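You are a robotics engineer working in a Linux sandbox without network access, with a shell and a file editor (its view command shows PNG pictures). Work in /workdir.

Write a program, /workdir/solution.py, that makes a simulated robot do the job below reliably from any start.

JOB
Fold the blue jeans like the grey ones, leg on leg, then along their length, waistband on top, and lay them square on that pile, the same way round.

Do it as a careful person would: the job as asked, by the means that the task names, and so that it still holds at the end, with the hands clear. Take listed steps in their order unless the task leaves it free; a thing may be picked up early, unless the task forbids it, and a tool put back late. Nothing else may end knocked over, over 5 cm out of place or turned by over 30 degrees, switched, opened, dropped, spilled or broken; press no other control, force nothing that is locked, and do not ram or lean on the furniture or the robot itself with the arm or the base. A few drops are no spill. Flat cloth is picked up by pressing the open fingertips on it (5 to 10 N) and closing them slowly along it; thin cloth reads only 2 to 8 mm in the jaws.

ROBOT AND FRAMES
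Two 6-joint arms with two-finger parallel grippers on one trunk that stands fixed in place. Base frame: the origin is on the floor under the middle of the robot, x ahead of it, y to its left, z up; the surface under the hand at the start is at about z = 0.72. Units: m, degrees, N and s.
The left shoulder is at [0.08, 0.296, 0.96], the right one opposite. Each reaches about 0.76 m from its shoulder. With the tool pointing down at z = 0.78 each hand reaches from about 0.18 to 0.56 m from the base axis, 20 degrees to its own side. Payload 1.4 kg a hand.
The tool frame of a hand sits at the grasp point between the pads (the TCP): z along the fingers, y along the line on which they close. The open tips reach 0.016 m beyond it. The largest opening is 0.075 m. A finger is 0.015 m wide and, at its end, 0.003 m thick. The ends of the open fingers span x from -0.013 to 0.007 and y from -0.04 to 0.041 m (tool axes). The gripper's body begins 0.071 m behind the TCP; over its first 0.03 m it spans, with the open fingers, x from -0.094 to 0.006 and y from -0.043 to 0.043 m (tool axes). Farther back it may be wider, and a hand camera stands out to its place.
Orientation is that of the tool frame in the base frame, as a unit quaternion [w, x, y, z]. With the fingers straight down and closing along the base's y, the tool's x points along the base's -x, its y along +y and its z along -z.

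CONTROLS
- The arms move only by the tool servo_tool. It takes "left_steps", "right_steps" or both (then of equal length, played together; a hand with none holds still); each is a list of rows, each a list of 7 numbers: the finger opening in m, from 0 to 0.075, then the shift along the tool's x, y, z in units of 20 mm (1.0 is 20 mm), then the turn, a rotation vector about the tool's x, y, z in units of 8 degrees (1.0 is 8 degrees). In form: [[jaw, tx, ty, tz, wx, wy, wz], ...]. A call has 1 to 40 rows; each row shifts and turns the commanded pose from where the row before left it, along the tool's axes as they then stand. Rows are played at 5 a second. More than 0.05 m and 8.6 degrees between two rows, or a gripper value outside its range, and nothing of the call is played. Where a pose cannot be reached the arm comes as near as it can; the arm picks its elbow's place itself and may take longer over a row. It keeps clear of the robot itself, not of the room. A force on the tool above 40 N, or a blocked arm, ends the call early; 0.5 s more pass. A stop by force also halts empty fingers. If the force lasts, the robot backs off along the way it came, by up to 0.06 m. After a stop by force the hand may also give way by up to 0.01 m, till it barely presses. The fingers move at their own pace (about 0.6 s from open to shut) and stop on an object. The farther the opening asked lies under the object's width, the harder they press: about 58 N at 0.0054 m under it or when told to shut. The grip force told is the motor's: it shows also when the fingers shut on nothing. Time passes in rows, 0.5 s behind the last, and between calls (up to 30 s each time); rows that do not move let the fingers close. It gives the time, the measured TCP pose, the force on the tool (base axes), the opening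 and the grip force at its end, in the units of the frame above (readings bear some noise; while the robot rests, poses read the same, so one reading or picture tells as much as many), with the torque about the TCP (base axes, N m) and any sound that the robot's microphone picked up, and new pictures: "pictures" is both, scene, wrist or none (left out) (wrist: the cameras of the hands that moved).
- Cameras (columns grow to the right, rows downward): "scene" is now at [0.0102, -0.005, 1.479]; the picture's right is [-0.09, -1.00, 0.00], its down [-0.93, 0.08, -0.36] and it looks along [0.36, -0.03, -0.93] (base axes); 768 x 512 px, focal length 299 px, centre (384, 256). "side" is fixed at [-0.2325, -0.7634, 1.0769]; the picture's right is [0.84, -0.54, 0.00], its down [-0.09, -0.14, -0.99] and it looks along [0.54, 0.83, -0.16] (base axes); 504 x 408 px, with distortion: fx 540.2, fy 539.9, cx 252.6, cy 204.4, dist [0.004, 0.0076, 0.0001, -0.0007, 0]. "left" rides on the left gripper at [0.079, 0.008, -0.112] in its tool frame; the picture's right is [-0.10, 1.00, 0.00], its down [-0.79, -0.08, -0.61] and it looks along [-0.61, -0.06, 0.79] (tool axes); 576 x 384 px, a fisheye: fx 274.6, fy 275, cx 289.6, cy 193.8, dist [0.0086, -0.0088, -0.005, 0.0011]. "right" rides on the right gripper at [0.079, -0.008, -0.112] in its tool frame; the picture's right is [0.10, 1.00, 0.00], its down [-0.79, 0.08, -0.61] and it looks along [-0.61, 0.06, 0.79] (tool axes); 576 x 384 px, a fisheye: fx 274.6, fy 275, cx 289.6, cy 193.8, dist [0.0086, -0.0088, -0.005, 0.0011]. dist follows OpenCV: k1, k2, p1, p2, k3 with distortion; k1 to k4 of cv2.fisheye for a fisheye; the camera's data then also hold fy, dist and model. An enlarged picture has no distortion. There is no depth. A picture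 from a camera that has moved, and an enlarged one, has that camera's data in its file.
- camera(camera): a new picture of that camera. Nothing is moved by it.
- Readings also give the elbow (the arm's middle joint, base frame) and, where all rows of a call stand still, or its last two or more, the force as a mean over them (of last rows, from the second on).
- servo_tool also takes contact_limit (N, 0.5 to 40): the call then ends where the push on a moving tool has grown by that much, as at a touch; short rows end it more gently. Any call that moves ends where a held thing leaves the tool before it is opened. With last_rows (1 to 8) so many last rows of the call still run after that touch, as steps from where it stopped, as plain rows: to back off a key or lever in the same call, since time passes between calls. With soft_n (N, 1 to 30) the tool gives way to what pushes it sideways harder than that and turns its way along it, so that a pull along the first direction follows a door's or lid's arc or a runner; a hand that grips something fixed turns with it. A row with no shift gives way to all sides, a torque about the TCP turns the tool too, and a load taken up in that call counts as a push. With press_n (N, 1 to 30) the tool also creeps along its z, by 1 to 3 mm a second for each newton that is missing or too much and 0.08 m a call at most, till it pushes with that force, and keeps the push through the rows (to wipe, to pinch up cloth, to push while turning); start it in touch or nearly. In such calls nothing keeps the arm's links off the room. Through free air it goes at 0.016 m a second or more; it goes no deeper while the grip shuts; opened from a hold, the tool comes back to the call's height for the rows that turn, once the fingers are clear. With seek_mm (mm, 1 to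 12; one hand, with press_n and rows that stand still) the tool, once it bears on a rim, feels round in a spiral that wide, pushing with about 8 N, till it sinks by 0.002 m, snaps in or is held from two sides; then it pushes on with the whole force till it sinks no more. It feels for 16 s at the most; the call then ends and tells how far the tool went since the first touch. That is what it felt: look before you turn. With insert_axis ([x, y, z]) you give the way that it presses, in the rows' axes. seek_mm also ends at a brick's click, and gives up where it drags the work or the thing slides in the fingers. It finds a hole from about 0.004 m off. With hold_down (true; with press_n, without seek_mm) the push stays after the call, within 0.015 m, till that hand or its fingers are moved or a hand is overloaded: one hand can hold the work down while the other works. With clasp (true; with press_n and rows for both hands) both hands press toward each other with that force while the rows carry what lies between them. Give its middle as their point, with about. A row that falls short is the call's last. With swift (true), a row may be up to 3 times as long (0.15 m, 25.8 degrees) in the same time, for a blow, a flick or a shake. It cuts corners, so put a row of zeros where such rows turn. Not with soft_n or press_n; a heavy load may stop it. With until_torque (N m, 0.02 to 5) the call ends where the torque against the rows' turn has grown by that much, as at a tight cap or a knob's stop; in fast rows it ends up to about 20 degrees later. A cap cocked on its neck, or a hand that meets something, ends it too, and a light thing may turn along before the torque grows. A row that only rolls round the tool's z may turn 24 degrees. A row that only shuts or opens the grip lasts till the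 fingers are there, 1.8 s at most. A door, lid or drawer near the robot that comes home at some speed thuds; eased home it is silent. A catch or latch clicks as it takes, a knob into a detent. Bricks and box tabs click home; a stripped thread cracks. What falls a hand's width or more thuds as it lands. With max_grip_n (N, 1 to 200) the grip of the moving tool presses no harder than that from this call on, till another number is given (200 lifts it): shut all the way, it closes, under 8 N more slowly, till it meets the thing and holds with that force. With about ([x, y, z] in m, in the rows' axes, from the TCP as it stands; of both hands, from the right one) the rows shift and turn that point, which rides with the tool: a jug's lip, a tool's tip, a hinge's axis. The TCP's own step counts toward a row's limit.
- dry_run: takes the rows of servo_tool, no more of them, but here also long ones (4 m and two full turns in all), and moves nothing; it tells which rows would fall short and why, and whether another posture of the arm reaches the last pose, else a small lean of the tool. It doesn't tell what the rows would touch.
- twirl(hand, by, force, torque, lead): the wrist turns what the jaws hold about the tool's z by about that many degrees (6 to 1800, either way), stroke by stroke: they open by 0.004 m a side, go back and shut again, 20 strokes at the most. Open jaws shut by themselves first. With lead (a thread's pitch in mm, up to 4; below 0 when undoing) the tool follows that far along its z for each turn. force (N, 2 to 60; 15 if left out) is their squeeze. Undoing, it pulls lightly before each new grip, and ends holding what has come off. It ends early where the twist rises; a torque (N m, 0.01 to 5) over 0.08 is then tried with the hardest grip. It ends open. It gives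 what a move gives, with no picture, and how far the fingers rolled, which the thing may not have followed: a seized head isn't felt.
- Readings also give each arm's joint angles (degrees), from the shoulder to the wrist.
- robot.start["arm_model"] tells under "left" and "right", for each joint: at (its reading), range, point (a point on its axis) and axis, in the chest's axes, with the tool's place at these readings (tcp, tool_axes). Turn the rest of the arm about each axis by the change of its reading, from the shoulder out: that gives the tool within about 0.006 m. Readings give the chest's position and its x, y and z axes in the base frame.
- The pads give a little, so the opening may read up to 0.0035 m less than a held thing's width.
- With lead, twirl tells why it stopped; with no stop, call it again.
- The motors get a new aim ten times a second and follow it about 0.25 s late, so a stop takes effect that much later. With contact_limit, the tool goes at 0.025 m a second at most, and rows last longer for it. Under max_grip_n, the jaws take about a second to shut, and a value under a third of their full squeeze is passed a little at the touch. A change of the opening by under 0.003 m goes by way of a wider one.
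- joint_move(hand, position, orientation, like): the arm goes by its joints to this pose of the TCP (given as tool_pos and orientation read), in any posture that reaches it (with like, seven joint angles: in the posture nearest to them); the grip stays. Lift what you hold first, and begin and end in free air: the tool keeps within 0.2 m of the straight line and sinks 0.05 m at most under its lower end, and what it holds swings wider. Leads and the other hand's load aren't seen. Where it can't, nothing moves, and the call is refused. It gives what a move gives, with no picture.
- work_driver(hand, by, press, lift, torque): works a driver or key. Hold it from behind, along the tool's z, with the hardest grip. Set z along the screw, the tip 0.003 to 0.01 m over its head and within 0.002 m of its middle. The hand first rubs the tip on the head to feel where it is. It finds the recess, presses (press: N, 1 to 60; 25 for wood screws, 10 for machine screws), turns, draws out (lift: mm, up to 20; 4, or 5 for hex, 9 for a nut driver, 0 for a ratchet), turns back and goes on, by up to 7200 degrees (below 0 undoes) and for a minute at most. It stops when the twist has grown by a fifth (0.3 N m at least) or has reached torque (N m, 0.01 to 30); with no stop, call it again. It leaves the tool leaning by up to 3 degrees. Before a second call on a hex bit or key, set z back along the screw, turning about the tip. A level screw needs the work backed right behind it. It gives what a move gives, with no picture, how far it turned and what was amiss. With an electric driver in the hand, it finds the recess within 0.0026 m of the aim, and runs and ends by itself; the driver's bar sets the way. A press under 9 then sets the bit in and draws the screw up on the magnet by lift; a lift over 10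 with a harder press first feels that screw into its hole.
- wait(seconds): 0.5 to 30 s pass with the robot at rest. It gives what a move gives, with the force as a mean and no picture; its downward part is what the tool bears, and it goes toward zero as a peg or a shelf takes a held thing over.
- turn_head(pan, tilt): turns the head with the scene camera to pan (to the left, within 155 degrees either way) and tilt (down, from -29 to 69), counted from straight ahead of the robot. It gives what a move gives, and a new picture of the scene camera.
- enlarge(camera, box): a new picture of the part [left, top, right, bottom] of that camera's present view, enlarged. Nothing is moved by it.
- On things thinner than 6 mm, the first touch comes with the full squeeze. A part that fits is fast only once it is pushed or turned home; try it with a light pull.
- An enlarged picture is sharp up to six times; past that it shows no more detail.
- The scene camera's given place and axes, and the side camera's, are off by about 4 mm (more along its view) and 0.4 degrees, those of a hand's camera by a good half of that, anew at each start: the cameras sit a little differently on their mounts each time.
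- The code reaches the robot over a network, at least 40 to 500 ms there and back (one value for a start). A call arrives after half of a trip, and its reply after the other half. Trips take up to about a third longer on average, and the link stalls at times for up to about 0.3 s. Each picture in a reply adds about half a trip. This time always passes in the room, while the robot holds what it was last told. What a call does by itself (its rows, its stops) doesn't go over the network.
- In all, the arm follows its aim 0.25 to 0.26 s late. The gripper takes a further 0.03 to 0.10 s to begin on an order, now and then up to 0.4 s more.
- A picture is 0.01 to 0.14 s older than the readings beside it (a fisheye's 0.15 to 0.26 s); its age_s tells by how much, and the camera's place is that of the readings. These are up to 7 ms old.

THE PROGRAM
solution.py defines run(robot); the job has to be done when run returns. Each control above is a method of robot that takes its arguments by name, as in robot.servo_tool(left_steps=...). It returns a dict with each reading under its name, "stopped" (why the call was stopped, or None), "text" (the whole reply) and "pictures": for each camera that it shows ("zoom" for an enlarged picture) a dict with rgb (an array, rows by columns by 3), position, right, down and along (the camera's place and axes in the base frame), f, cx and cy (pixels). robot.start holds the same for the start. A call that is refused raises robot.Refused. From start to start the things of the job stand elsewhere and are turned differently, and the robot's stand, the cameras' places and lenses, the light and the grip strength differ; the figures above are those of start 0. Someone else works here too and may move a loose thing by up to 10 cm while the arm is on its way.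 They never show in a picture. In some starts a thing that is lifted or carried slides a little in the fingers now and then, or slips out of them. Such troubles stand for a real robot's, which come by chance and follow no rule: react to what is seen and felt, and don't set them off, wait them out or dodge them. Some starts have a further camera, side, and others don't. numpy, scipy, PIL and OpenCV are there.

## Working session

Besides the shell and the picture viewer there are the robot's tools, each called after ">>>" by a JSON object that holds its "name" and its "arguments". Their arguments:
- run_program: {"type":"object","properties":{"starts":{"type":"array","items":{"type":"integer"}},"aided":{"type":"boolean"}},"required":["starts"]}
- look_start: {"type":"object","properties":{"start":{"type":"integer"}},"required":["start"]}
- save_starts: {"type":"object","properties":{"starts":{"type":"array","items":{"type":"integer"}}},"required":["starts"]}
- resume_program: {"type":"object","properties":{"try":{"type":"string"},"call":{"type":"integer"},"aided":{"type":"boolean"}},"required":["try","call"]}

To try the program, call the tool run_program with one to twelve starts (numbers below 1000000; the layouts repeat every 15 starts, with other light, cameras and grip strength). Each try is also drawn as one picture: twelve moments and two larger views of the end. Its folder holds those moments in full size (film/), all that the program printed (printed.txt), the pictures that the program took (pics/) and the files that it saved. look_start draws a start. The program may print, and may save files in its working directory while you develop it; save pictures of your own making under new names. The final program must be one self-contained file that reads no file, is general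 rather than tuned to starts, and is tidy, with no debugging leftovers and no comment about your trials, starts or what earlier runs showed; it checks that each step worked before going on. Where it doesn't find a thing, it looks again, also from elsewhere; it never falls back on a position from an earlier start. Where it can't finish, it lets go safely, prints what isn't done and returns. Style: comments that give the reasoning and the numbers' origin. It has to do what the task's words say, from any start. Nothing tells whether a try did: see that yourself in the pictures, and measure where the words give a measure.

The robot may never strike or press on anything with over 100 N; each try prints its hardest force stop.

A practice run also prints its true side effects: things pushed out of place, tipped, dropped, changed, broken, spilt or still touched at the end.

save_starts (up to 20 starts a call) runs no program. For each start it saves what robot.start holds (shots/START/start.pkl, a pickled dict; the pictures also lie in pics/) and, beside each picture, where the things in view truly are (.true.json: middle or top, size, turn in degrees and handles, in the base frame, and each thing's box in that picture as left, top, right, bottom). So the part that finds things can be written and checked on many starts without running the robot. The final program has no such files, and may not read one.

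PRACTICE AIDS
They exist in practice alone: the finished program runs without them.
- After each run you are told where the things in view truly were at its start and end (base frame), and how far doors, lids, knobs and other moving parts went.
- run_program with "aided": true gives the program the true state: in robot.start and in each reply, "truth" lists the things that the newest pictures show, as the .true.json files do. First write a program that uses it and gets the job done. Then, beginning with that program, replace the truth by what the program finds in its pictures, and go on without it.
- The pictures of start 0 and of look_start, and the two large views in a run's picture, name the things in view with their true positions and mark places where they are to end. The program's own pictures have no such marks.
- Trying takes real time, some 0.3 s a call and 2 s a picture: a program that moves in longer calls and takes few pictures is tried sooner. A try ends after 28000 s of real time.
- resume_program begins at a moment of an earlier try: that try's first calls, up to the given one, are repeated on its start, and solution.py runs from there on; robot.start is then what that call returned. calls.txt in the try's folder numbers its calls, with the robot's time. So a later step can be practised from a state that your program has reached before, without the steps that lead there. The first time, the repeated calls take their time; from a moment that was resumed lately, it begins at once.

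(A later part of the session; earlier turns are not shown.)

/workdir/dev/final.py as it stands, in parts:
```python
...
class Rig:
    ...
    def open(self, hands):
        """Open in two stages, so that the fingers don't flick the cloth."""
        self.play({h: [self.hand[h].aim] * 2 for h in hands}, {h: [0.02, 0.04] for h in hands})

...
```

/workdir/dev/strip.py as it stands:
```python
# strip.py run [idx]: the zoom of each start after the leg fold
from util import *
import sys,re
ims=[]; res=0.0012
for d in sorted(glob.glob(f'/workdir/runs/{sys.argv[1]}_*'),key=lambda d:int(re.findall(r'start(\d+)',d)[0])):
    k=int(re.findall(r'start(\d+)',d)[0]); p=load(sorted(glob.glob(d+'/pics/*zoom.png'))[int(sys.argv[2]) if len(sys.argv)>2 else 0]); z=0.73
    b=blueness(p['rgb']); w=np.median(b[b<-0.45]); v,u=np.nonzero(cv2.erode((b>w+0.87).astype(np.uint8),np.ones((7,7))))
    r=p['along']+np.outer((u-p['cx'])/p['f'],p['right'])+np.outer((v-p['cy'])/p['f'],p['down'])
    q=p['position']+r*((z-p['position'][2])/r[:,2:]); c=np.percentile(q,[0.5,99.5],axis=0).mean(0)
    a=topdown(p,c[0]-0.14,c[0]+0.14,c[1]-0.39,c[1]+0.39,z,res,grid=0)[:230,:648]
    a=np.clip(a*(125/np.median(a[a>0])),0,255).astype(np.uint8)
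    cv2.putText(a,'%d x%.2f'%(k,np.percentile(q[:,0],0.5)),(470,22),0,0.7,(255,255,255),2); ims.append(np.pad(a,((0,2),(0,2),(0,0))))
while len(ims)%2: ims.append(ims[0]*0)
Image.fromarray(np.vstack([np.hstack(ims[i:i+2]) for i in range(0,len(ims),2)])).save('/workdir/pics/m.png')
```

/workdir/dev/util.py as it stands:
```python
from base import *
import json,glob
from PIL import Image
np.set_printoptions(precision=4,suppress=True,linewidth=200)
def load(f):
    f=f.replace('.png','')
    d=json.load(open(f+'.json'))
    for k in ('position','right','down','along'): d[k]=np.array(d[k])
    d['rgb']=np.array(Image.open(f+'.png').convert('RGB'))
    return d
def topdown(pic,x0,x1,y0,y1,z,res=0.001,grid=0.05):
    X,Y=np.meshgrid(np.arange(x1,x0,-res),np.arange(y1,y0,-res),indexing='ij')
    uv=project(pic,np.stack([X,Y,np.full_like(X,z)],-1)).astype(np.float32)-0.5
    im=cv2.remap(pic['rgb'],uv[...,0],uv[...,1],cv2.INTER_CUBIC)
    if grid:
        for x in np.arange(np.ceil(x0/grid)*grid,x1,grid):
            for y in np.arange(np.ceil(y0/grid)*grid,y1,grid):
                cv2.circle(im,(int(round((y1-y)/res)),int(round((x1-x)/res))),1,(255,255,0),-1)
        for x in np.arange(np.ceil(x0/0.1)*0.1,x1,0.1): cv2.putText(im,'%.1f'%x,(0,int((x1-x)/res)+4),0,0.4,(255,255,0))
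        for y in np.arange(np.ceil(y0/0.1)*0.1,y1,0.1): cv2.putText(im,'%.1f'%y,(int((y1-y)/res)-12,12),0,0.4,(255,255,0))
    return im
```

>>> {"name": "run_program", "arguments": {"starts": [370,371,372,373,374,375,376,377,378,379,380,381]}}

```text
start 370: the program ran to its end; ended at 150 s after 66 calls; force stops 0; side effects: none; picture: runs/054_start370/film.png
truly, at the start (base frame, m): blue jeans middle [0.417, 0.023, 0.724]
truly, at the end (base frame, m): blue jeans middle [0.407, -0.518, 0.787]; folded grey jeans middle [0.405, -0.506, 0.76], turned -108.0 degrees; folded grey jeans middle [0.413, -0.507, 0.733], turned -111.0 degrees; gold baseball topper middle [0.191, -0.952, 0.763], turned 45.0 degrees
Done: the jeans lie on the pile, 10 mm and 1 degrees off it.

start 371: the program ran to its end; ended at 184 s after 76 calls; force stops 0; side effects: none; picture: runs/054_start371/film.png
truly, at the start (base frame, m): blue jeans middle [0.487, 0.023, 0.724]; folded grey jeans middle [0.466, -0.465, 0.76], turned -111.0 degrees
truly, at the end (base frame, m): blue jeans middle [0.47, -0.467, 0.787]; folded grey jeans middle [0.466, -0.465, 0.76], turned -111.0 degrees
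Done: the jeans lie on the pile, 2 mm and 2 degrees off it.

start 372: the program ran to its end; ended at 185 s after 73 calls; force stops 0; side effects: none; picture: runs/054_start372/film.png
truly, at the start (base frame, m): blue jeans middle [0.417, 0.023, 0.724]
truly, at the end (base frame, m): blue jeans middle [0.388, -0.498, 0.788]; folded grey jeans middle [0.393, -0.494, 0.76], turned -94.0 degrees; folded grey jeans middle [0.401, -0.493, 0.733], turned -97.0 degrees; gold baseball topper middle [0.191, -0.952, 0.763], turned 45.0 degrees
Done: the jeans lie on the pile, 5 mm and 4 degrees off it.

start 373: the program ran to its end; ended at 222 s after 86 calls; force stops 0; side effects: none; picture: runs/054_start373/film.png
truly, at the start (base frame, m): blue jeans middle [0.417, 0.023, 0.724]; folded grey jeans middle [0.382, -0.49, 0.76], turned -81.0 degrees; folded grey jeans middle [0.39, -0.488, 0.733], turned -83.0 degrees
truly, at the end (base frame, m): blue jeans middle [0.38, -0.485, 0.788]; folded grey jeans middle [0.382, -0.49, 0.76], turned -81.0 degrees; folded grey jeans middle [0.39, -0.488, 0.733], turned -83.0 degrees
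Done: the jeans lie on the pile, 9 mm and 4 degrees off it.

start 374: the program ran to its end; ended at 230 s after 80 calls; force stops 0; side effects: none; picture: runs/054_start374/film.png
truly, at the start (base frame, m): blue jeans middle [0.452, -0.083, 0.724]; folded grey jeans middle [0.394, -0.619, 0.76], turned -93.0 degrees
truly, at the end (base frame, m): blue jeans middle [0.393, -0.626, 0.788]; folded grey jeans middle [0.394, -0.619, 0.76], turned -93.0 degrees; folded grey jeans middle [0.402, -0.618, 0.733], turned -95.0 degrees
Done: the jeans lie on the pile, 8 mm and 2 degrees off it.

start 375: the program ran to its end; ended at 203 s after 89 calls; force stops 1, the hardest at 40 N; side effects: none; picture: runs/054_start375/film.png
truly, at the start (base frame, m): blue jeans middle [0.417, 0.023, 0.724]; folded grey jeans middle [0.358, -0.507, 0.76], turned -88.0 degrees
truly, at the end (base frame, m): blue jeans middle [0.343, -0.517, 0.787]; folded grey jeans middle [0.358, -0.507, 0.76], turned -88.0 degrees; folded grey jeans middle [0.366, -0.505, 0.733], turned -91.0 degrees; gold baseball topper middle [0.191, -0.952, 0.763], turned 45.0 degrees
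Done: the jeans lie on the pile, 14 mm and 5 degrees off it.

start 376: the program ran to its end; ended at 167 s after 74 calls; force stops 1, the hardest at 40 N; side effects: none; picture: runs/054_start376/film.png
truly, at the start (base frame, m): blue jeans middle [0.417, 0.023, 0.724]; folded grey jeans middle [0.349, -0.503, 0.76], turned -76.0 degrees
truly, at the end (base frame, m): blue jeans middle [0.347, -0.513, 0.791]; folded grey jeans middle [0.349, -0.503, 0.76], turned -76.0 degrees; folded grey jeans middle [0.357, -0.5, 0.733], turned -79.0 degrees; gold baseball topper middle [0.191, -0.952, 0.763], turned 45.0 degrees
Done: the jeans lie on the pile, 11 mm and 3 degrees off it.

start 377: the program ran to its end; ended at 334 s after 124 calls; force stops 0; side effects: none; picture: runs/054_start377/film.png
truly, at the start (base frame, m): blue jeans middle [0.452, -0.154, 0.724]
truly, at the end (base frame, m): blue jeans middle [0.399, -0.691, 0.787]; folded grey jeans middle [0.399, -0.687, 0.76], turned -96.0 degrees; folded grey jeans middle [0.406, -0.686, 0.733], turned -98.0 degrees
Looking again: the fingers get no good grip on the cloth
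Done: the jeans lie on the pile, 9 mm and 2 degrees off it.

start 378: the program ran to its end; ended at 212 s after 84 calls; force stops 0; side effects: none; picture: runs/054_start378/film.png
truly, at the start (base frame, m): blue jeans middle [0.487, 0.023, 0.724]
truly, at the end (base frame, m): blue jeans middle [0.41, -0.546, 0.787]; folded grey jeans middle [0.408, -0.523, 0.76], turned -92.0 degrees; folded grey jeans middle [0.416, -0.522, 0.733], turned -95.0 degrees
Done: the jeans lie on the pile, 14 mm and 3 degrees off it.

start 379: the program ran to its end; ended at 216 s after 91 calls; force stops 0; side effects: none; picture: runs/054_start379/film.png
truly, at the start (base frame, m): blue jeans middle [0.452, 0.129, 0.724]
truly, at the end (base frame, m): blue jeans middle [0.441, -0.395, 0.788]; gold baseball topper middle [0.226, -0.846, 0.763], turned 45.0 degrees; gold acorn nut middle [0.322, -0.842, 0.74], turned 45.0 degrees; folded grey jeans middle [0.424, -0.394, 0.76], turned -100.0 degrees
Done: the jeans lie on the pile, 15 mm and 0 degrees off it.

start 380: the program ran to its end; ended at 183 s after 71 calls; force stops 0; side effects: none; picture: runs/054_start380/film.png
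truly, at the start (base frame, m): blue jeans middle [0.417, -0.048, 0.724]
truly, at the end (base frame, m): blue jeans middle [0.374, -0.577, 0.787]; folded grey jeans middle [0.376, -0.574, 0.76], turned -112.0 degrees; folded grey jeans middle [0.384, -0.576, 0.733], turned -115.0 degrees
Done: the jeans lie on the pile, 1 mm and 1 degrees off it.

start 381: the program ran to its end; ended at 156 s after 67 calls; force stops 0; side effects: none; picture: runs/054_start381/film.png
truly, at the start (base frame, m): blue jeans middle [0.452, -0.012, 0.724]
truly, at the end (base frame, m): blue jeans middle [0.41, -0.548, 0.787]; folded grey jeans middle [0.414, -0.549, 0.76], turned -87.0 degrees; folded grey jeans middle [0.422, -0.548, 0.733], turned -89.0 degrees
Done: the jeans lie on the pile, 5 mm and 0 degrees off it.
```

```bash
cd /workdir/dev; cat fin.py | head -40; python3 fin.py 054; cp ../pics/m.png ../pics/m1.png; python3 strip.py 054 -3; cp ../pics/m.png ../pics/m2.png
```

```text
# fin.py run : the last zoom of each start at pile height, with the true pile outline
from util import *
import sys,re
T={0:(.358,-.507,-88),1:(.349,-.503,-76),2:(.398,-.686,-96),3:(.408,-.523,-92),4:(.423,-.393,-100),5:(.375,-.574,-112),6:(.413,-.549,-87),7:(.364,-.58,-100),8:(.506,-.446,-105),9:(.381,-.554,-91),10:(.405,-.505,-108),11:(.466,-.465,-111),12:(.393,-.493,-94),13:(.382,-.49,-81),14:(.394,-.619,-93)}
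ims=[]; res=0.0011
for d in sorted(glob.glob(f'/workdir/runs/{sys.argv[1]}_*'),key=lambda d:int(re.findall(r'start(\d+)',d)[0])):
    k=int(re.findall(r'start(\d+)',d)[0]); p=load(sorted(glob.glob(d+'/pics/*zoom.png'))[-1])
    c=T[k%15][:2]; h=np.radians(T[k%15][2]+90)
    a=topdown(p,c[0]-0.2,c[0]+0.2,c[1]-0.19,c[1]+0.19,0.795,res,grid=0)[:362,:344]
    a=np.clip(a*(115/np.median(a[a>0])),0,255).astype(np.uint8)
    D=np.array([np.cos(h),np.sin(h)]); N=np.array([-D[1],D[0]])
    for u,w in ((1,1),(1,-1),(-1,-1),(-1,1)):
        q=u*0.132*D+w*0.1*N; cv2.circle(a,(int((0.19-q[1])/res),int((0.2-q[0])/res)),3,(255,255,0),-1)
    cv2.putText(a,str(k),(4,22),0,0.7,(255,255,255),2); ims.append(np.pad(a,((0,2),(0,2),(0,0))))
while len(ims)%4: ims.append(ims[0]*0)
Image.fromarray(np.vstack([np.hstack(ims[i:i+4]) for i in range(0,len(ims),4)])).save('/workdir/pics/m.png')
```

View /workdir/pics/m1.png

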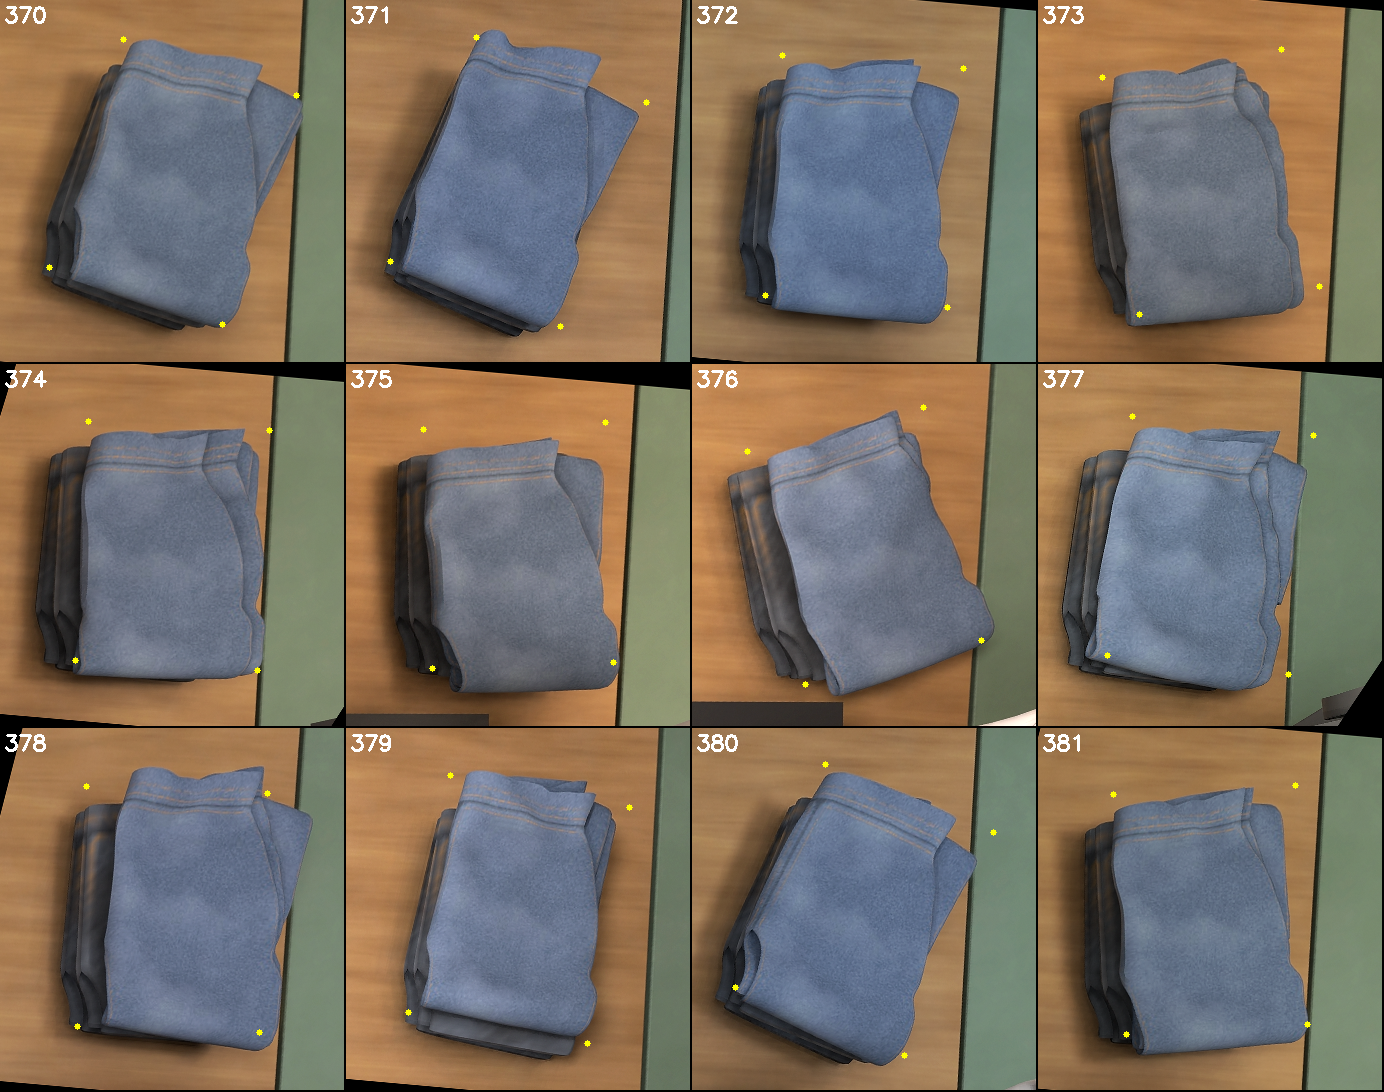

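View /workdir/pics/m2.png

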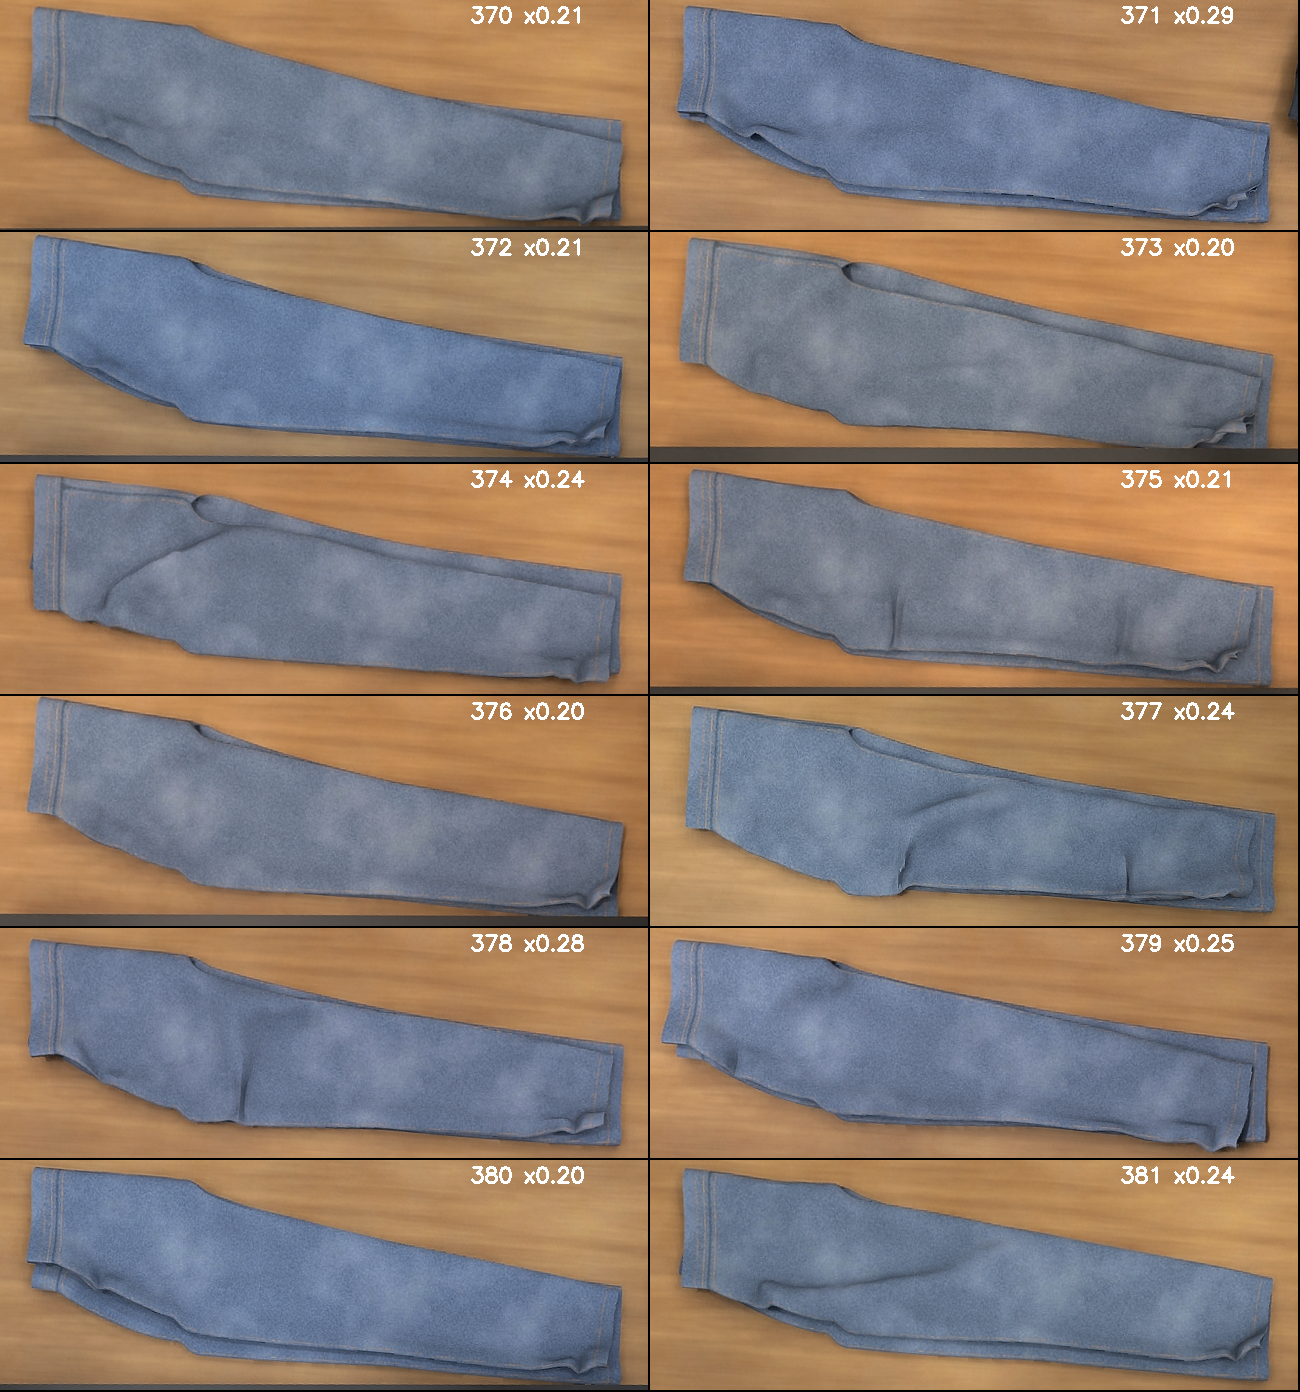

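```bash
cd /workdir/runs; ls 054_start375; head -5 054_start375/calls.txt; grep -n -i 'stop\|force' 054_start375/calls.txt | head; grep -n -i 'stop\|force' 054_start376/calls.txt | head; cat 054_start375/calls.txt | cut -c1-160
```

```text
calls.txt
film
film.png
pics
printed.txt
solution.py
1 4.4 s servo_tool
2 5.6 s turn_head
3 5.7 s camera
4 5.9 s camera
5 8.2 s servo_tool
1 4.4 s servo_tool
2 5.6 s turn_head
3 5.7 s camera
4 5.9 s camera
5 8.2 s servo_tool
6 11.1 s servo_tool
7 13.0 s servo_tool
8 14.7 s servo_tool
9 16.7 s servo_tool
10 19.6 s servo_tool
11 21.1 s servo_tool
12 22.3 s servo_tool
13 23.1 s servo_tool
14 25.1 s servo_tool
15 26.5 s servo_tool
16 28.7 s servo_tool
17 31.5 s servo_tool
18 33.1 s servo_tool
19 33.1 s camera
20 35.4 s servo_tool
21 39.8 s servo_tool
22 42.0 s servo_tool
23 43.4 s servo_tool
24 44.4 s servo_tool
25 46.9 s servo_tool
26 51.9 s servo_tool
27 52.0 s camera
28 52.1 s enlarge
29 54.5 s servo_tool
30 57.3 s servo_tool
31 59.3 s servo_tool
32 60.6 s servo_tool
33 62.6 s servo_tool
34 64.6 s servo_tool
35 66.0 s servo_tool
36 67.4 s servo_tool
37 68.7 s servo_tool
38 70.6 s servo_tool
39 72.7 s servo_tool
40 74.0 s servo_tool
41 75.8 s servo_tool
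42 78.3 s servo_tool
43 82.7 s servo_tool
44 83.0 s camera
45 83.2 s enlarge
46 85.5 s servo_tool
47 87.9 s servo_tool
48 91.7 s servo_tool
49 95.7 s servo_tool
50 95.8 s camera
51 96.0 s enlarge
52 96.1 s camera
53 98.5 s servo_tool
54 100.4 s servo_tool
55 102.4 s servo_tool
56 105.8 s servo_tool
57 107.2 s servo_tool
58 109.4 s servo_tool
59 111.4 s servo_tool
60 113.4 s servo_tool
61 116.6 s servo_tool
62 118.0 s servo_tool
63 122.8 s servo_tool
64 135.3 s servo_tool
65 140.7 s servo_tool
66 140.8 s camera
67 143.1 s servo_tool
68 143.1 s camera
69 150.4 s servo_tool
70 153.2 s servo_tool
71 158.4 s servo_tool
72 158.4 s camera
73 158.6 s enlarge
74 158.8 s camera
75 161.1 s servo_tool
76 167.9 s servo_tool
77 169.9 s servo_tool
78 171.5 s servo_tool
79 173.5 s servo_tool
80 174.4 s servo_tool
81 176.4 s servo_tool
82 179.8 s servo_tool
83 188.5 s servo_tool
84 190.5 s servo_tool
85 195.6 s servo_tool
86 197.9 s servo_tool
87 202.5 s servo_tool
88 202.5 s camera
89 202.8 s enlarge
```

```bash
cd /workdir/runs; cat 054_start376/calls.txt | cut -c1-160;  cat 054_start377/calls.txt | cut -c1-160; ls 054_start377/pics/*.png | xargs -n1 basename | tr '\n' ' '
```

```text
1 4.2 s servo_tool
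2 5.5 s turn_head
3 5.6 s camera
4 5.8 s camera
5 8.2 s servo_tool
6 11.0 s servo_tool
7 13.0 s servo_tool
8 14.7 s servo_tool
9 17.0 s servo_tool
10 19.9 s servo_tool
11 21.5 s servo_tool
12 22.7 s servo_tool
13 24.0 s servo_tool
14 26.2 s servo_tool
15 27.8 s servo_tool
16 30.0 s servo_tool
17 32.9 s servo_tool
18 34.3 s servo_tool
19 34.4 s camera
20 36.7 s servo_tool
21 41.2 s servo_tool
22 43.4 s servo_tool
23 44.8 s servo_tool
24 45.8 s servo_tool
25 47.8 s servo_tool
26 52.9 s servo_tool
27 53.0 s camera
28 53.2 s enlarge
29 55.6 s servo_tool
30 58.0 s servo_tool
31 61.8 s servo_tool
32 65.9 s servo_tool
33 66.0 s camera
34 66.2 s enlarge
35 66.4 s camera
36 68.8 s servo_tool
37 70.8 s servo_tool
38 72.8 s servo_tool
39 76.3 s servo_tool
40 77.8 s servo_tool
41 79.2 s servo_tool
42 79.3 s camera
43 81.6 s servo_tool
44 83.8 s servo_tool
45 85.8 s servo_tool
46 89.1 s servo_tool
47 90.5 s servo_tool
48 95.3 s servo_tool
49 98.8 s servo_tool
50 104.0 s servo_tool
51 104.1 s camera
52 105.8 s servo_tool
53 105.9 s camera
54 113.3 s servo_tool
55 115.5 s servo_tool
56 120.8 s servo_tool
57 120.8 s camera
58 121.0 s enlarge
59 121.3 s camera
60 123.6 s servo_tool
61 130.4 s servo_tool
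62 132.4 s servo_tool
63 134.1 s servo_tool
64 136.1 s servo_tool
65 137.0 s servo_tool
66 139.5 s servo_tool
67 142.9 s servo_tool
68 151.6 s servo_tool
69 154.1 s servo_tool
70 160.4 s servo_tool
71 162.8 s servo_tool
72 166.8 s servo_tool
73 166.9 s camera
74 167.1 s enlarge
1 4.8 s servo_tool
2 6.3 s turn_head
3 7.0 s camera
4 7.6 s camera
5 10.4 s servo_tool
6 14.3 s servo_tool
7 16.7 s servo_tool
8 19.1 s servo_tool
9 21.6 s servo_tool
10 25.2 s servo_tool
11 27.1 s servo_tool
12 27.5 s camera
13 30.1 s servo_tool
14 34.9 s servo_tool
15 37.4 s servo_tool
16 39.1 s servo_tool
17 40.4 s servo_tool
18 43.3 s servo_tool
19 49.0 s servo_tool
20 49.4 s camera
21 50.1 s enlarge
22 53.0 s servo_tool
23 56.2 s servo_tool
24 60.3 s servo_tool
25 65.2 s servo_tool
26 65.6 s camera
27 66.2 s enlarge
28 69.1 s servo_tool
29 73.3 s servo_tool
30 75.6 s servo_tool
31 78.0 s servo_tool
32 80.3 s servo_tool
33 83.0 s servo_tool
34 85.0 s servo_tool
35 86.7 s servo_tool
36 87.8 s servo_tool
37 90.1 s servo_tool
38 92.6 s servo_tool
39 94.4 s servo_tool
40 96.1 s servo_tool
41 97.8 s servo_tool
42 100.1 s servo_tool
43 101.8 s servo_tool
44 104.2 s servo_tool
45 106.7 s servo_tool
46 108.9 s servo_tool
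47 110.0 s servo_tool
48 112.0 s servo_tool
49 114.1 s servo_tool
50 119.7 s servo_tool
51 120.1 s camera
52 120.8 s enlarge
53 123.8 s servo_tool
54 127.9 s servo_tool
55 130.2 s servo_tool
56 132.6 s servo_tool
57 134.9 s servo_tool
58 137.7 s servo_tool
59 139.7 s servo_tool
60 142.3 s servo_tool
61 145.1 s servo_tool
62 150.7 s servo_tool
63 151.1 s camera
64 151.8 s enlarge
65 154.6 s servo_tool
66 159.7 s servo_tool
67 163.9 s servo_tool
68 170.7 s servo_tool
69 171.1 s camera
70 171.8 s enlarge
71 172.5 s camera
72 175.3 s servo_tool
73 178.3 s servo_tool
74 180.7 s servo_tool
75 182.5 s servo_tool
76 184.8 s servo_tool
77 188.8 s servo_tool
78 190.5 s servo_tool
79 193.0 s servo_tool
80 195.2 s servo_tool
81 197.5 s servo_tool
82 199.4 s servo_tool
83 201.8 s servo_tool
84 205.5 s servo_tool
85 207.2 s servo_tool
86 208.9 s servo_tool
87 210.3 s servo_tool
88 212.6 s servo_tool
89 214.4 s servo_tool
90 216.7 s servo_tool
91 220.5 s servo_tool
92 222.2 s servo_tool
93 227.3 s servo_tool
94 230.6 s servo_tool
95 235.3 s servo_tool
96 235.7 s camera
97 240.8 s servo_tool
98 241.2 s camera
99 249.1 s servo_tool
100 253.0 s servo_tool
101 257.2 s servo_tool
102 260.1 s servo_tool
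103 265.4 s servo_tool
104 265.9 s camera
105 266.5 s enlarge
106 267.2 s camera
107 270.1 s servo_tool
108 277.0 s servo_tool
109 279.3 s servo_tool
110 281.3 s servo_tool
111 283.6 s servo_tool
112 287.8 s servo_tool
113 289.5 s servo_tool
114 293.3 s servo_tool
115 302.4 s servo_tool
116 305.4 s servo_tool
117 311.4 s servo_tool
118 316.4 s servo_tool
119 318.4 s servo_tool
120 324.1 s servo_tool
121 327.1 s servo_tool
122 332.4 s servo_tool
123 332.8 s camera
124 333.5 s enlarge
000_left.png 000_right.png 000_scene.png 000_side.png 002_scene.png 003_scene.png 004_scene.png 008_left.png 008_right.png 010_left.png 010_right.png 015_scene.png 026_scene.png 027_zoom.png 034_scene.png 035_zoom.png 039_left.png 039_right.png 041_left.png 041_right.png 048_right.png 055_right.png 057_right.png 067_scene.png 068_zoom.png 072_left.png 072_right.png 074_left.png 074_right.png 083_scene.png 084_zoom.png 091_scene.png 092_zoom.png 093_scene.png 096_left.png 099_left.png 105_right.png 107_right.png 113_right.png 115_right.png 123_scene.png 125_scene.png 126_left.png 128_left.png 132_scene.png 133_zoom.png 134_scene.png 137_right.png 139_right.png 144_scene.png 145_scene.png 146_scene.png 149_scene.png 152_scene.png 153_zoom.png 
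```

```bash
cd /workdir/dev; ls; cat mx.sh; cat x3.py; grep -n '#D' f?.py
```

```text
ba.py
bak
bak46
bak47
bak52
bak54
base.py
bun.py
bun2.py
c1.py
c2.py
c3.py
c4.py
c5.py
casts.py
colors.py
e.py
ed.py
ends.py
exp1.py
exp10.py
exp11.py
exp12.py
exp13.py
exp14.py
exp15.py
exp16.py
exp17.py
exp18.py
exp19.py
exp2.py
exp20.py
exp21.py
exp22.py
exp23.py
exp24.py
exp25.py
exp26.py
exp27.py
exp28.py
exp29.py
exp3.py
exp30.py
exp4.py
exp5.py
exp6.py
exp7.py
exp8.py
exp9.py
f1.py
f2.py
f3.py
f4.py
fake.py
fake2.py
fin.py
final.py
fitarm.py
fitarm2.py
fitarm3.py
grid.py
handcal.py
held.py
hem.py
hemc.py
hemx.py
hp.py
job.py
job_023.py
job_026.py
job_027.py
job_030.py
job_032.py
job_035.py
job_old.py
key.py
kin.py
kin2.py
land.py
land2.py
last.py
lg.sh
log.txt
mf.sh
mk.sh
model.txt
mont.py
mx.sh
old_final.py
ov.py
pinchstat.py
reach.py
regress.py
resume.py
rig.py
see.py
see_032.py
see_035.py
seq.py
seqz.py
show.sh
stages.py
steps.py
strip.py
tband.py
tband2.py
tcalf.py
tcast.py
tcast2.py
tcorner.py
tcorner2.py
td.py
tdry.py
tear.py
tear2.py
tedge.py
tedge2.py
tedge3.py
template.npy
tfinal.py
tflap.py
tfold.py
tilt.pkl
tilt.py
tl.py
tlay.py
tlayp.py
tmask.py
tmask2.py
tmask3.py
tmis.py
tpile.py
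tprobe.py
tseam.py
tseam2.py
tseam3.py
tsee.py
two.py
util.py
vdef.txt
wc.py
wg.py
wl.py
wp.py
wr.py
wst.py
x1.py
x2.py
x3.py
cd /workdir/dev; cat f1.py f2.py f3.py f4.py > final.py; (cat final.py; echo; cat model.txt; cat $1) > ../solution.py; python3 -m py_compile ../solution.py


_run=run
def run(robot):
    if 'truth' not in robot.start: return _run(robot)
    global seam_pleat
    sp=seam_pleat
    def seam_pleat(*a):
        g=sp(*a); g.force=g.squeeze=6; return g
    leg_on_leg(Rig(robot))
f1.py:34:def log(*a): open('log.txt','a').write(' '.join(str(np.round(x,4)) if isinstance(x,(float,list,np.ndarray)) and np.asarray(x).dtype.kind=='f' else str(x) for x in a)+'\n')  #D
f1.py:35:np.set_printoptions(precision=4, suppress=True, linewidth=200)  #D
f1.py:263:            if short: log('   TEXT', str([l for l in self.reply['text'].split('\n') if 'stopped' in l or 'out of reach' in l])[:230])  #D
f2.py:197:    log('  seam %.2f: %d mm, %d' % (s, lines.argmax(), 1000 * lines.max()))  #D
f2.py:210:        log('  corner %.3f: %d mm, %d' % (s, 70 + lines.argmax(), 1000 * lines.max()))  #D
f2.py:229:    log('  band', np.array(scores))  #D
f2.py:255:        log('pile', self.centre, self.head, self.length, [ahead, behind])  #D
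f2.py:283:        log('  bared', bared)  #D
f2.py:300:        log('  MOVED', self.centre, self.head)  #D
f2.py:323:        log('  behind %.2f' % (median(light[behind]) - median(light[blue])))  #D
f3.py:37:        log('  settle', h[0], errors, 'F', reply[h + '_force'], 'trim %.1f' % self.trim)  #D
f3.py:53:        log('     high %.4f' % high)  #D
f3.py:118:        log('  w', list(grips), [rig.width(h) for h in grips], 't', rig.reply['time'])  #D
f3.py:122:        log('  MISS', list(grips))  #D
f3.py:160:        log('AGAIN', step.__name__, reason)  #D
f3.py:213:        log('  off', h, grips[h].offset, 'drift', dragged)  #D
f3.py:281:        jeans = self.outline  #D
f3.py:282:        log('strip', jeans.length, jeans.area, jeans.head, sticks_out)  #D
f3.py:354:        log('  drew', h, '%.3f' % distance)  #D
f3.py:380:            log('  drew' + flaws.__name__, list(edges))  #D
f4.py:53:        log('  gap %.4f' % short, 'w', rig.width('left'), 'short of goal %.3f' % ((goal - rig.tip('left')) @ legs.S), goal, rig.tip('left'))  #D
f4.py:116:        log('  room %.3f' % room)  #D
f4.py:122:        log('  extra %.3f head %.1f' % (legs.end - wanted, legs.head))  #D
f4.py:140:    log('  pull %.3f' % distance, str(np.round(plans, 2).tolist()))  #D
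f4.py:151:    log('bundle', bundle.length, bundle.area, width, bundle.head)  #D
f4.py:187:    log('  near far', near, far, 'flip', flip, 'hang', hang, 'aside', aside)  #D
f4.py:237:        log('  misfit', off, skew, 't', rig.reply['time'])  #D
f4.py:267:    log('final', off, skew)  #D
f4.py:289:        log('GAVE UP', reason)  #D
```

```bash
cd /workdir/runs; ls 054_start375/pics/*.png | xargs -n1 basename | tr '\n' ' '; echo; ls 054_start376/pics/*.png | xargs -n1 basename | tr '\n' ' '; ls 054_start375/film; grep -n -i 'stop' 052_start361/log.txt | head
```

```text
000_left.png 000_right.png 000_scene.png 000_side.png 002_scene.png 003_scene.png 004_scene.png 008_left.png 008_right.png 010_left.png 010_right.png 017_right.png 019_right.png 023_scene.png 034_scene.png 035_zoom.png 039_left.png 039_right.png 041_left.png 041_right.png 048_right.png 056_scene.png 057_zoom.png 063_scene.png 064_zoom.png 065_scene.png 068_left.png 075_right.png 084_scene.png 086_scene.png 087_left.png 091_scene.png 092_zoom.png 093_scene.png 097_right.png 099_right.png 104_scene.png 105_scene.png 106_scene.png 109_scene.png 110_zoom.png 
000_left.png 000_right.png 000_scene.png 000_side.png 002_scene.png 003_scene.png 004_scene.png 008_left.png 008_right.png 010_left.png 010_right.png 017_left.png 020_left.png 024_scene.png 035_scene.png 036_zoom.png 043_scene.png 044_zoom.png 045_scene.png 048_left.png 054_scene.png 057_right.png 066_scene.png 068_scene.png 069_left.png 074_scene.png 075_zoom.png 076_scene.png 080_right.png 082_right.png 087_scene.png 088_scene.png 089_scene.png 092_scene.png 093_zoom.png 00_0s.png
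01_6s.png
02_29s.png
03_47s.png
04_63s.png
05_83s.png
06_96s.png
07_117s.png
08_143s.png
09_159s.png
10_191s.png
11_203s.png
67:   TEXT ['stopped in row 3 (right hand): the force on the tool passed its limit at 40 N (the readings are from after the stop); the commanded pose is now the measured one']
```

```bash
cd /workdir/runs; sed -n 50,80p 052_start361/log.txt; cat ../dev/x2.py | head -60; head -c 300 ../dev/model.txt; python3 - <<'E'
from PIL import Image
import numpy as np
fs=['054_start375/pics/097_right.png','054_start375/pics/099_right.png','054_start376/pics/080_right.png','054_start376/pics/082_right.png']
ims=[np.array(Image.open(f).convert('RGB')) for f in fs]
sc=[np.array(Image.open(f).convert('RGB').resize((576,384))) for f in ['054_start375/pics/093_scene.png','054_start376/pics/076_scene.png']]
Image.fromarray(np.vstack([np.hstack(ims[:2]+sc[:1]),np.hstack(ims[2:]+sc[1:])])).save('/workdir/pics/m.png')
E
```

```text
  w ['right'] [0.0039] t 117.6
  extra -0.015 head -95.3
  pull 0.075 [[27.01, 0.0], [22.24, 0.02], [18.13, 0.05], [15.0, 0.08]]
  gap -0.0030 w 0.0043 short of goal -0.003 [ 0.3545 -0.0285  0.745 ] [ 0.3539 -0.0317  0.7495]
bundle 0.2759 0.0553 0.2213 -93.4453
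  band [0.1375 0.1584 0.0823]
pile [ 0.3415 -0.4998  0.    ] 12.9946 0.2738 [-0.2612 -0.0836]
  settle r [-0.0145] F [-1.7 -2.  12.4] trim 0.0
     high -0.0033
  settle r [-0.001] F [-1.1 -0.6 14.3] trim 0.0
     high -0.0033
  w ['right'] [0.0119] t 171.3
  MISS ['right']
  settle r [-0.033] F [-2.1  0.9 16.2] trim 0.0
     high -0.0033
  settle r [-0.004] F [-1.3 -0.8 13.5] trim 0.0
     high -0.0032
   TEXT ['stopped in row 3 (right hand): the force on the tool passed its limit at 40 N (the readings are from after the stop); the commanded pose is now the measured one']
  w ['right'] [0.0112] t 183.3
  MISS ['right']
  settle r [-0.012] F [-0.8 -0.7 12.4] trim 0.0
     high -0.0033
  settle r [-0.0005] F [ 0.2 -0.2 12.8] trim 0.0
     high -0.0030
  w ['right'] [0.0121] t 197.3
  near far 0.209 0.4083 flip 180 hang 0.2093 aside 0.004
  bared 0.0
  behind 0.45
  misfit [-0.0062  0.0267  0.    ] 4.5546 t 218.1
  behind 0.48
  misfit [-0.0025 -0.0012  0.    ] -1.6237 t 230.5

def spread_out(rig, edges, way, push=4):
    paths, jaws, count = {}, {}, 7
    for h, (edge, inside) in edges.items():
        start = level(edge - way * (inside + 0.05)) + up(TABLE + 0.005)
        axes = downward(bearing(-way) - 90 * SIDE[h])
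        axes = rig.arm[h].reach(start + way * 0.04, axes, -90 * SIDE[h])[0]
        jaws[h] = [0.03] * 5 + list(np.linspace(0.03, JAW, count + 1)) + [JAW] * 4
        heights = [0.025, 0.012, 0.004] + [0] * (count + 4) + [0.008, 0.025, 0.045]
        paths[h] = [(start + way * jaw / 2 + up(z), axes) for jaw, z in zip(jaws[h], heights)]
        rig.hand[h].jaw = 0.03
    rig.unpark(edges)
    rig.go({h: [(path[0][0] + up(0.02), path[0][1])] for h, path in paths.items()})
    rig.play({h:p[:6] for h,p in paths.items()}, {h:p[:6] for h,p in jaws.items()}, {h: [0, 0, 0, push/2] + [push] * 2 for h in edges},pictures='wrist')
    log('F',rig.reply['left_force'],rig.reply['left_ft_torque'])
    rig.play({h:p[6:-3] for h,p in paths.items()}, {h:p[6:-3] for h,p in jaws.items()}, {h: [push] * 20 for h in edges},pictures='wrist')
    rig.play({h:p[-3:] for h,p in paths.items()})

def run(robot):
    robot.start['arm_model']=MODEL
    rig=Rig(robot); rig.parked=set(HANDS)
    head=-94
    for i in range(3):
        view=look(rig); jeans=legs_outline(view.blue,head); z=rig.enlarge(view)
        log('strip', jeans.length, jeans.area, jeans.head, [np.ptp(jeans.across(jeans.start+s)) for s in (0.03,0.1,0.2,0.3,0.45,0.68)])
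        near,far=jeans.across(jeans.start+0.06)
        L=stitching(z,jeans.at(jeans.start+0.06,near,0.012),heading(jeans.head+35),jeans.T,far-near)
        log('corner',L.max(),L.argmax(),far-near)
        edge,inside=outer_seam(z,jeans,0.27,0.14)
        if i==2: break
        if L.max()>0.045 and L.argmax()>60:
            n2,f2=jeans.across(jeans.start+0.07)
            stroke_out(rig,{'left':(jeans.at(jeans.start+0.07,n2),min(near-n2+L.argmax()*0.001+0.02,f2-n2-0.025))},-jeans.T)
        elif inside>0.06: stroke_out(rig,{'left':(edge,inside)},-jeans.T)
        elif inside>0.025: spread_out(rig,{'left':(jeans.at(jeans.start+0.17,jeans.across(jeans.start+0.17)[0]),inside)},-jeans.T)
        else: break
MODEL={'left': {'at': [4.11, 13.15, 0.0, 100.93, 65.7, 90.25, 3.79], 'range': [[-148.0, 173.0], [-88.0, 118.0], [0.0, 0.0], [2.0, 175.0], [-88.0, 88.0], [2.0, 178.0], [-118.0, 118.0]], 'point': [[0.06, 0.3, -0.0409], [0.0799, 0.2985, 0.0], [0.0799, 0.2985, 0.0], [0.1398, 0.2942, 0.2571], [0.3874, 0.
```

View /workdir/pics/m.png

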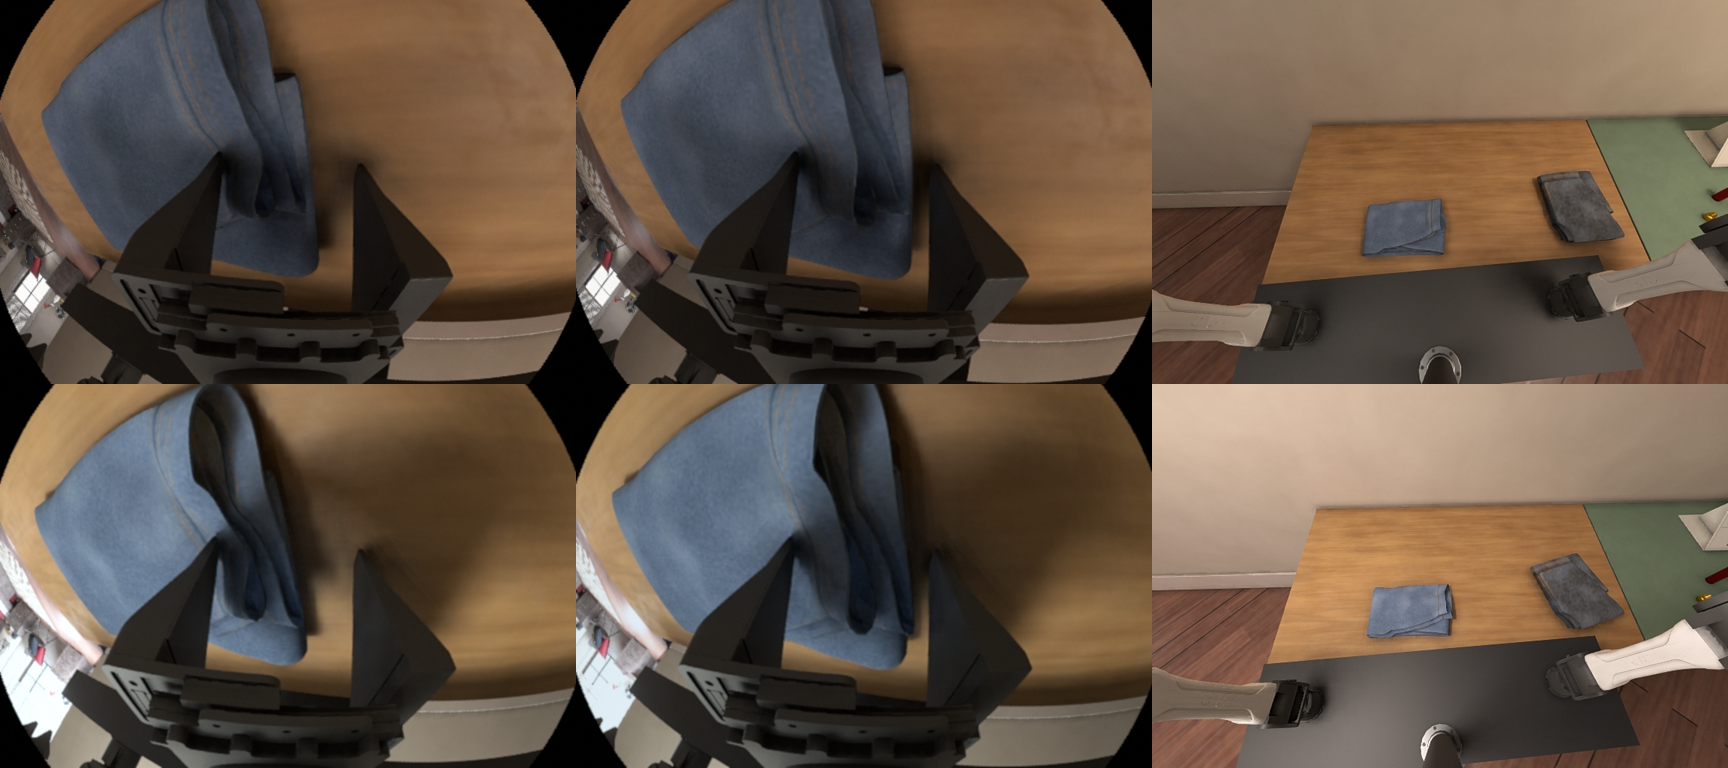

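```bash
cd /workdir/dev; cat > x4.py <<'E'

def run(robot):
    print(robot.start['text'][:1500])
E
./mx.sh x4.py 2>&1 || bash mx.sh x4.py
```

```text
bash: line 53: ./mx.sh: Permission denied
```

>>> {"name": "resume_program", "arguments": {"try": "054_start376", "call": 65}}

```text
start 376: the program ran to its end; ended at 137 s after 0 calls; force stops 1, the hardest at 40 N; side effects: jeans blue is still touched; picture: runs/055_start376/film.png
truly, at the start (base frame, m): blue jeans middle [0.417, 0.023, 0.724]; folded grey jeans middle [0.349, -0.503, 0.76], turned -76.0 degrees
truly, at the end (base frame, m): blue jeans middle [0.324, 0.062, 0.734]
time: 137.0
left_tool_pos: [0.0984, 0.5807, 0.9857]
left_orientation: [-0.007, -0.608, 0.794, -0.004]
left_force: [-0.1, -0.3, 0.0]
left_ft_torque: [0.01, -0.03, -0.03]
left_gripper_width: 0.0506
left_grip_force: 0.0
left_joint angles: [-81.1, 12.8, 0.0, 89.2, 78.9, 90.2, -6.2]
left_elbow: [0.0729, 0.3792, 1.2151]
right_tool_pos: [0.3198, -0.0354, 0.7483]
right_orientation: [-0.165, 0.972, -0.163, -0.018]
right_force: [-0.2, -0.3, 0.6]
right_ft_torque: [0.05, 0.03, 0.04]
right_gripper_width: 0.0685
right_grip_force: 0.1
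right_joint angles: [46.2, 29.5, 0.0, 130.2, 5.5, 77.6, -113.2]
right_elbow: [0.1629, -0.1921, 1.1903]
right joints allow a turn about the tool's z of: [240.0, 0.0]
chest position: [-0.0001, -0.0001, 0.96]
chest axes: [[1.0, 0.0, 0.0], [0.0, 1.0, 0.0], [0.0, 0.0, 1.0]]
head pan, tilt: [-5.1, 60.0]
stops so far: 1, the hardest at 40 N
stopped in row 2 (right hand): the force on the tool passed its limit at 40 N (the readings are from after the stop); the commanded pose is now the measured one
```

>>> {"name": "resume_program", "arguments": {"try": "054_start376", "call": 64}}

```text
start 376: the program ran to its end; ended at 136 s after 0 calls; force stops 0; side effects: jeans blue is still touched; picture: runs/056_start376/film.png
truly, at the start (base frame, m): blue jeans middle [0.417, 0.023, 0.724]; folded grey jeans middle [0.349, -0.503, 0.76], turned -76.0 degrees
truly, at the end (base frame, m): blue jeans middle [0.324, 0.062, 0.734]
time: 136.1
left_tool_pos: [0.0986, 0.5805, 0.9856]
left_orientation: [-0.007, -0.607, 0.794, -0.005]
left_force: [-0.7, -4.4, -2.1]
left_ft_torque: [0.06, -0.01, 0.03]
left_gripper_width: 0.0506
left_grip_force: 0.0
left_joint angles: [-81.1, 12.8, 0.0, 89.2, 78.9, 90.1, -6.3]
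left_elbow: [0.0729, 0.3792, 1.2151]
right_tool_pos: [0.3179, -0.037, 0.7478]
right_orientation: [-0.162, 0.973, -0.163, -0.021]
right_force: [-1.0, -0.9, 10.8]
right_ft_torque: [-0.31, 0.23, -0.05]
right_gripper_width: 0.0748
right_grip_force: 0.0
right_joint angles: [46.2, 29.4, 0.0, 130.2, 6.1, 77.7, -113.2]
right_elbow: [0.1658, -0.1931, 1.1899]
right joints allow a turn about the tool's z of: [240.0, 0.0]
chest position: [-0.0002, -0.0001, 0.96]
chest axes: [[1.0, 0.0, 0.0001], [0.0, 1.0, 0.0], [-0.0001, 0.0, 1.0]]
head pan, tilt: [-5.1, 60.0]
```

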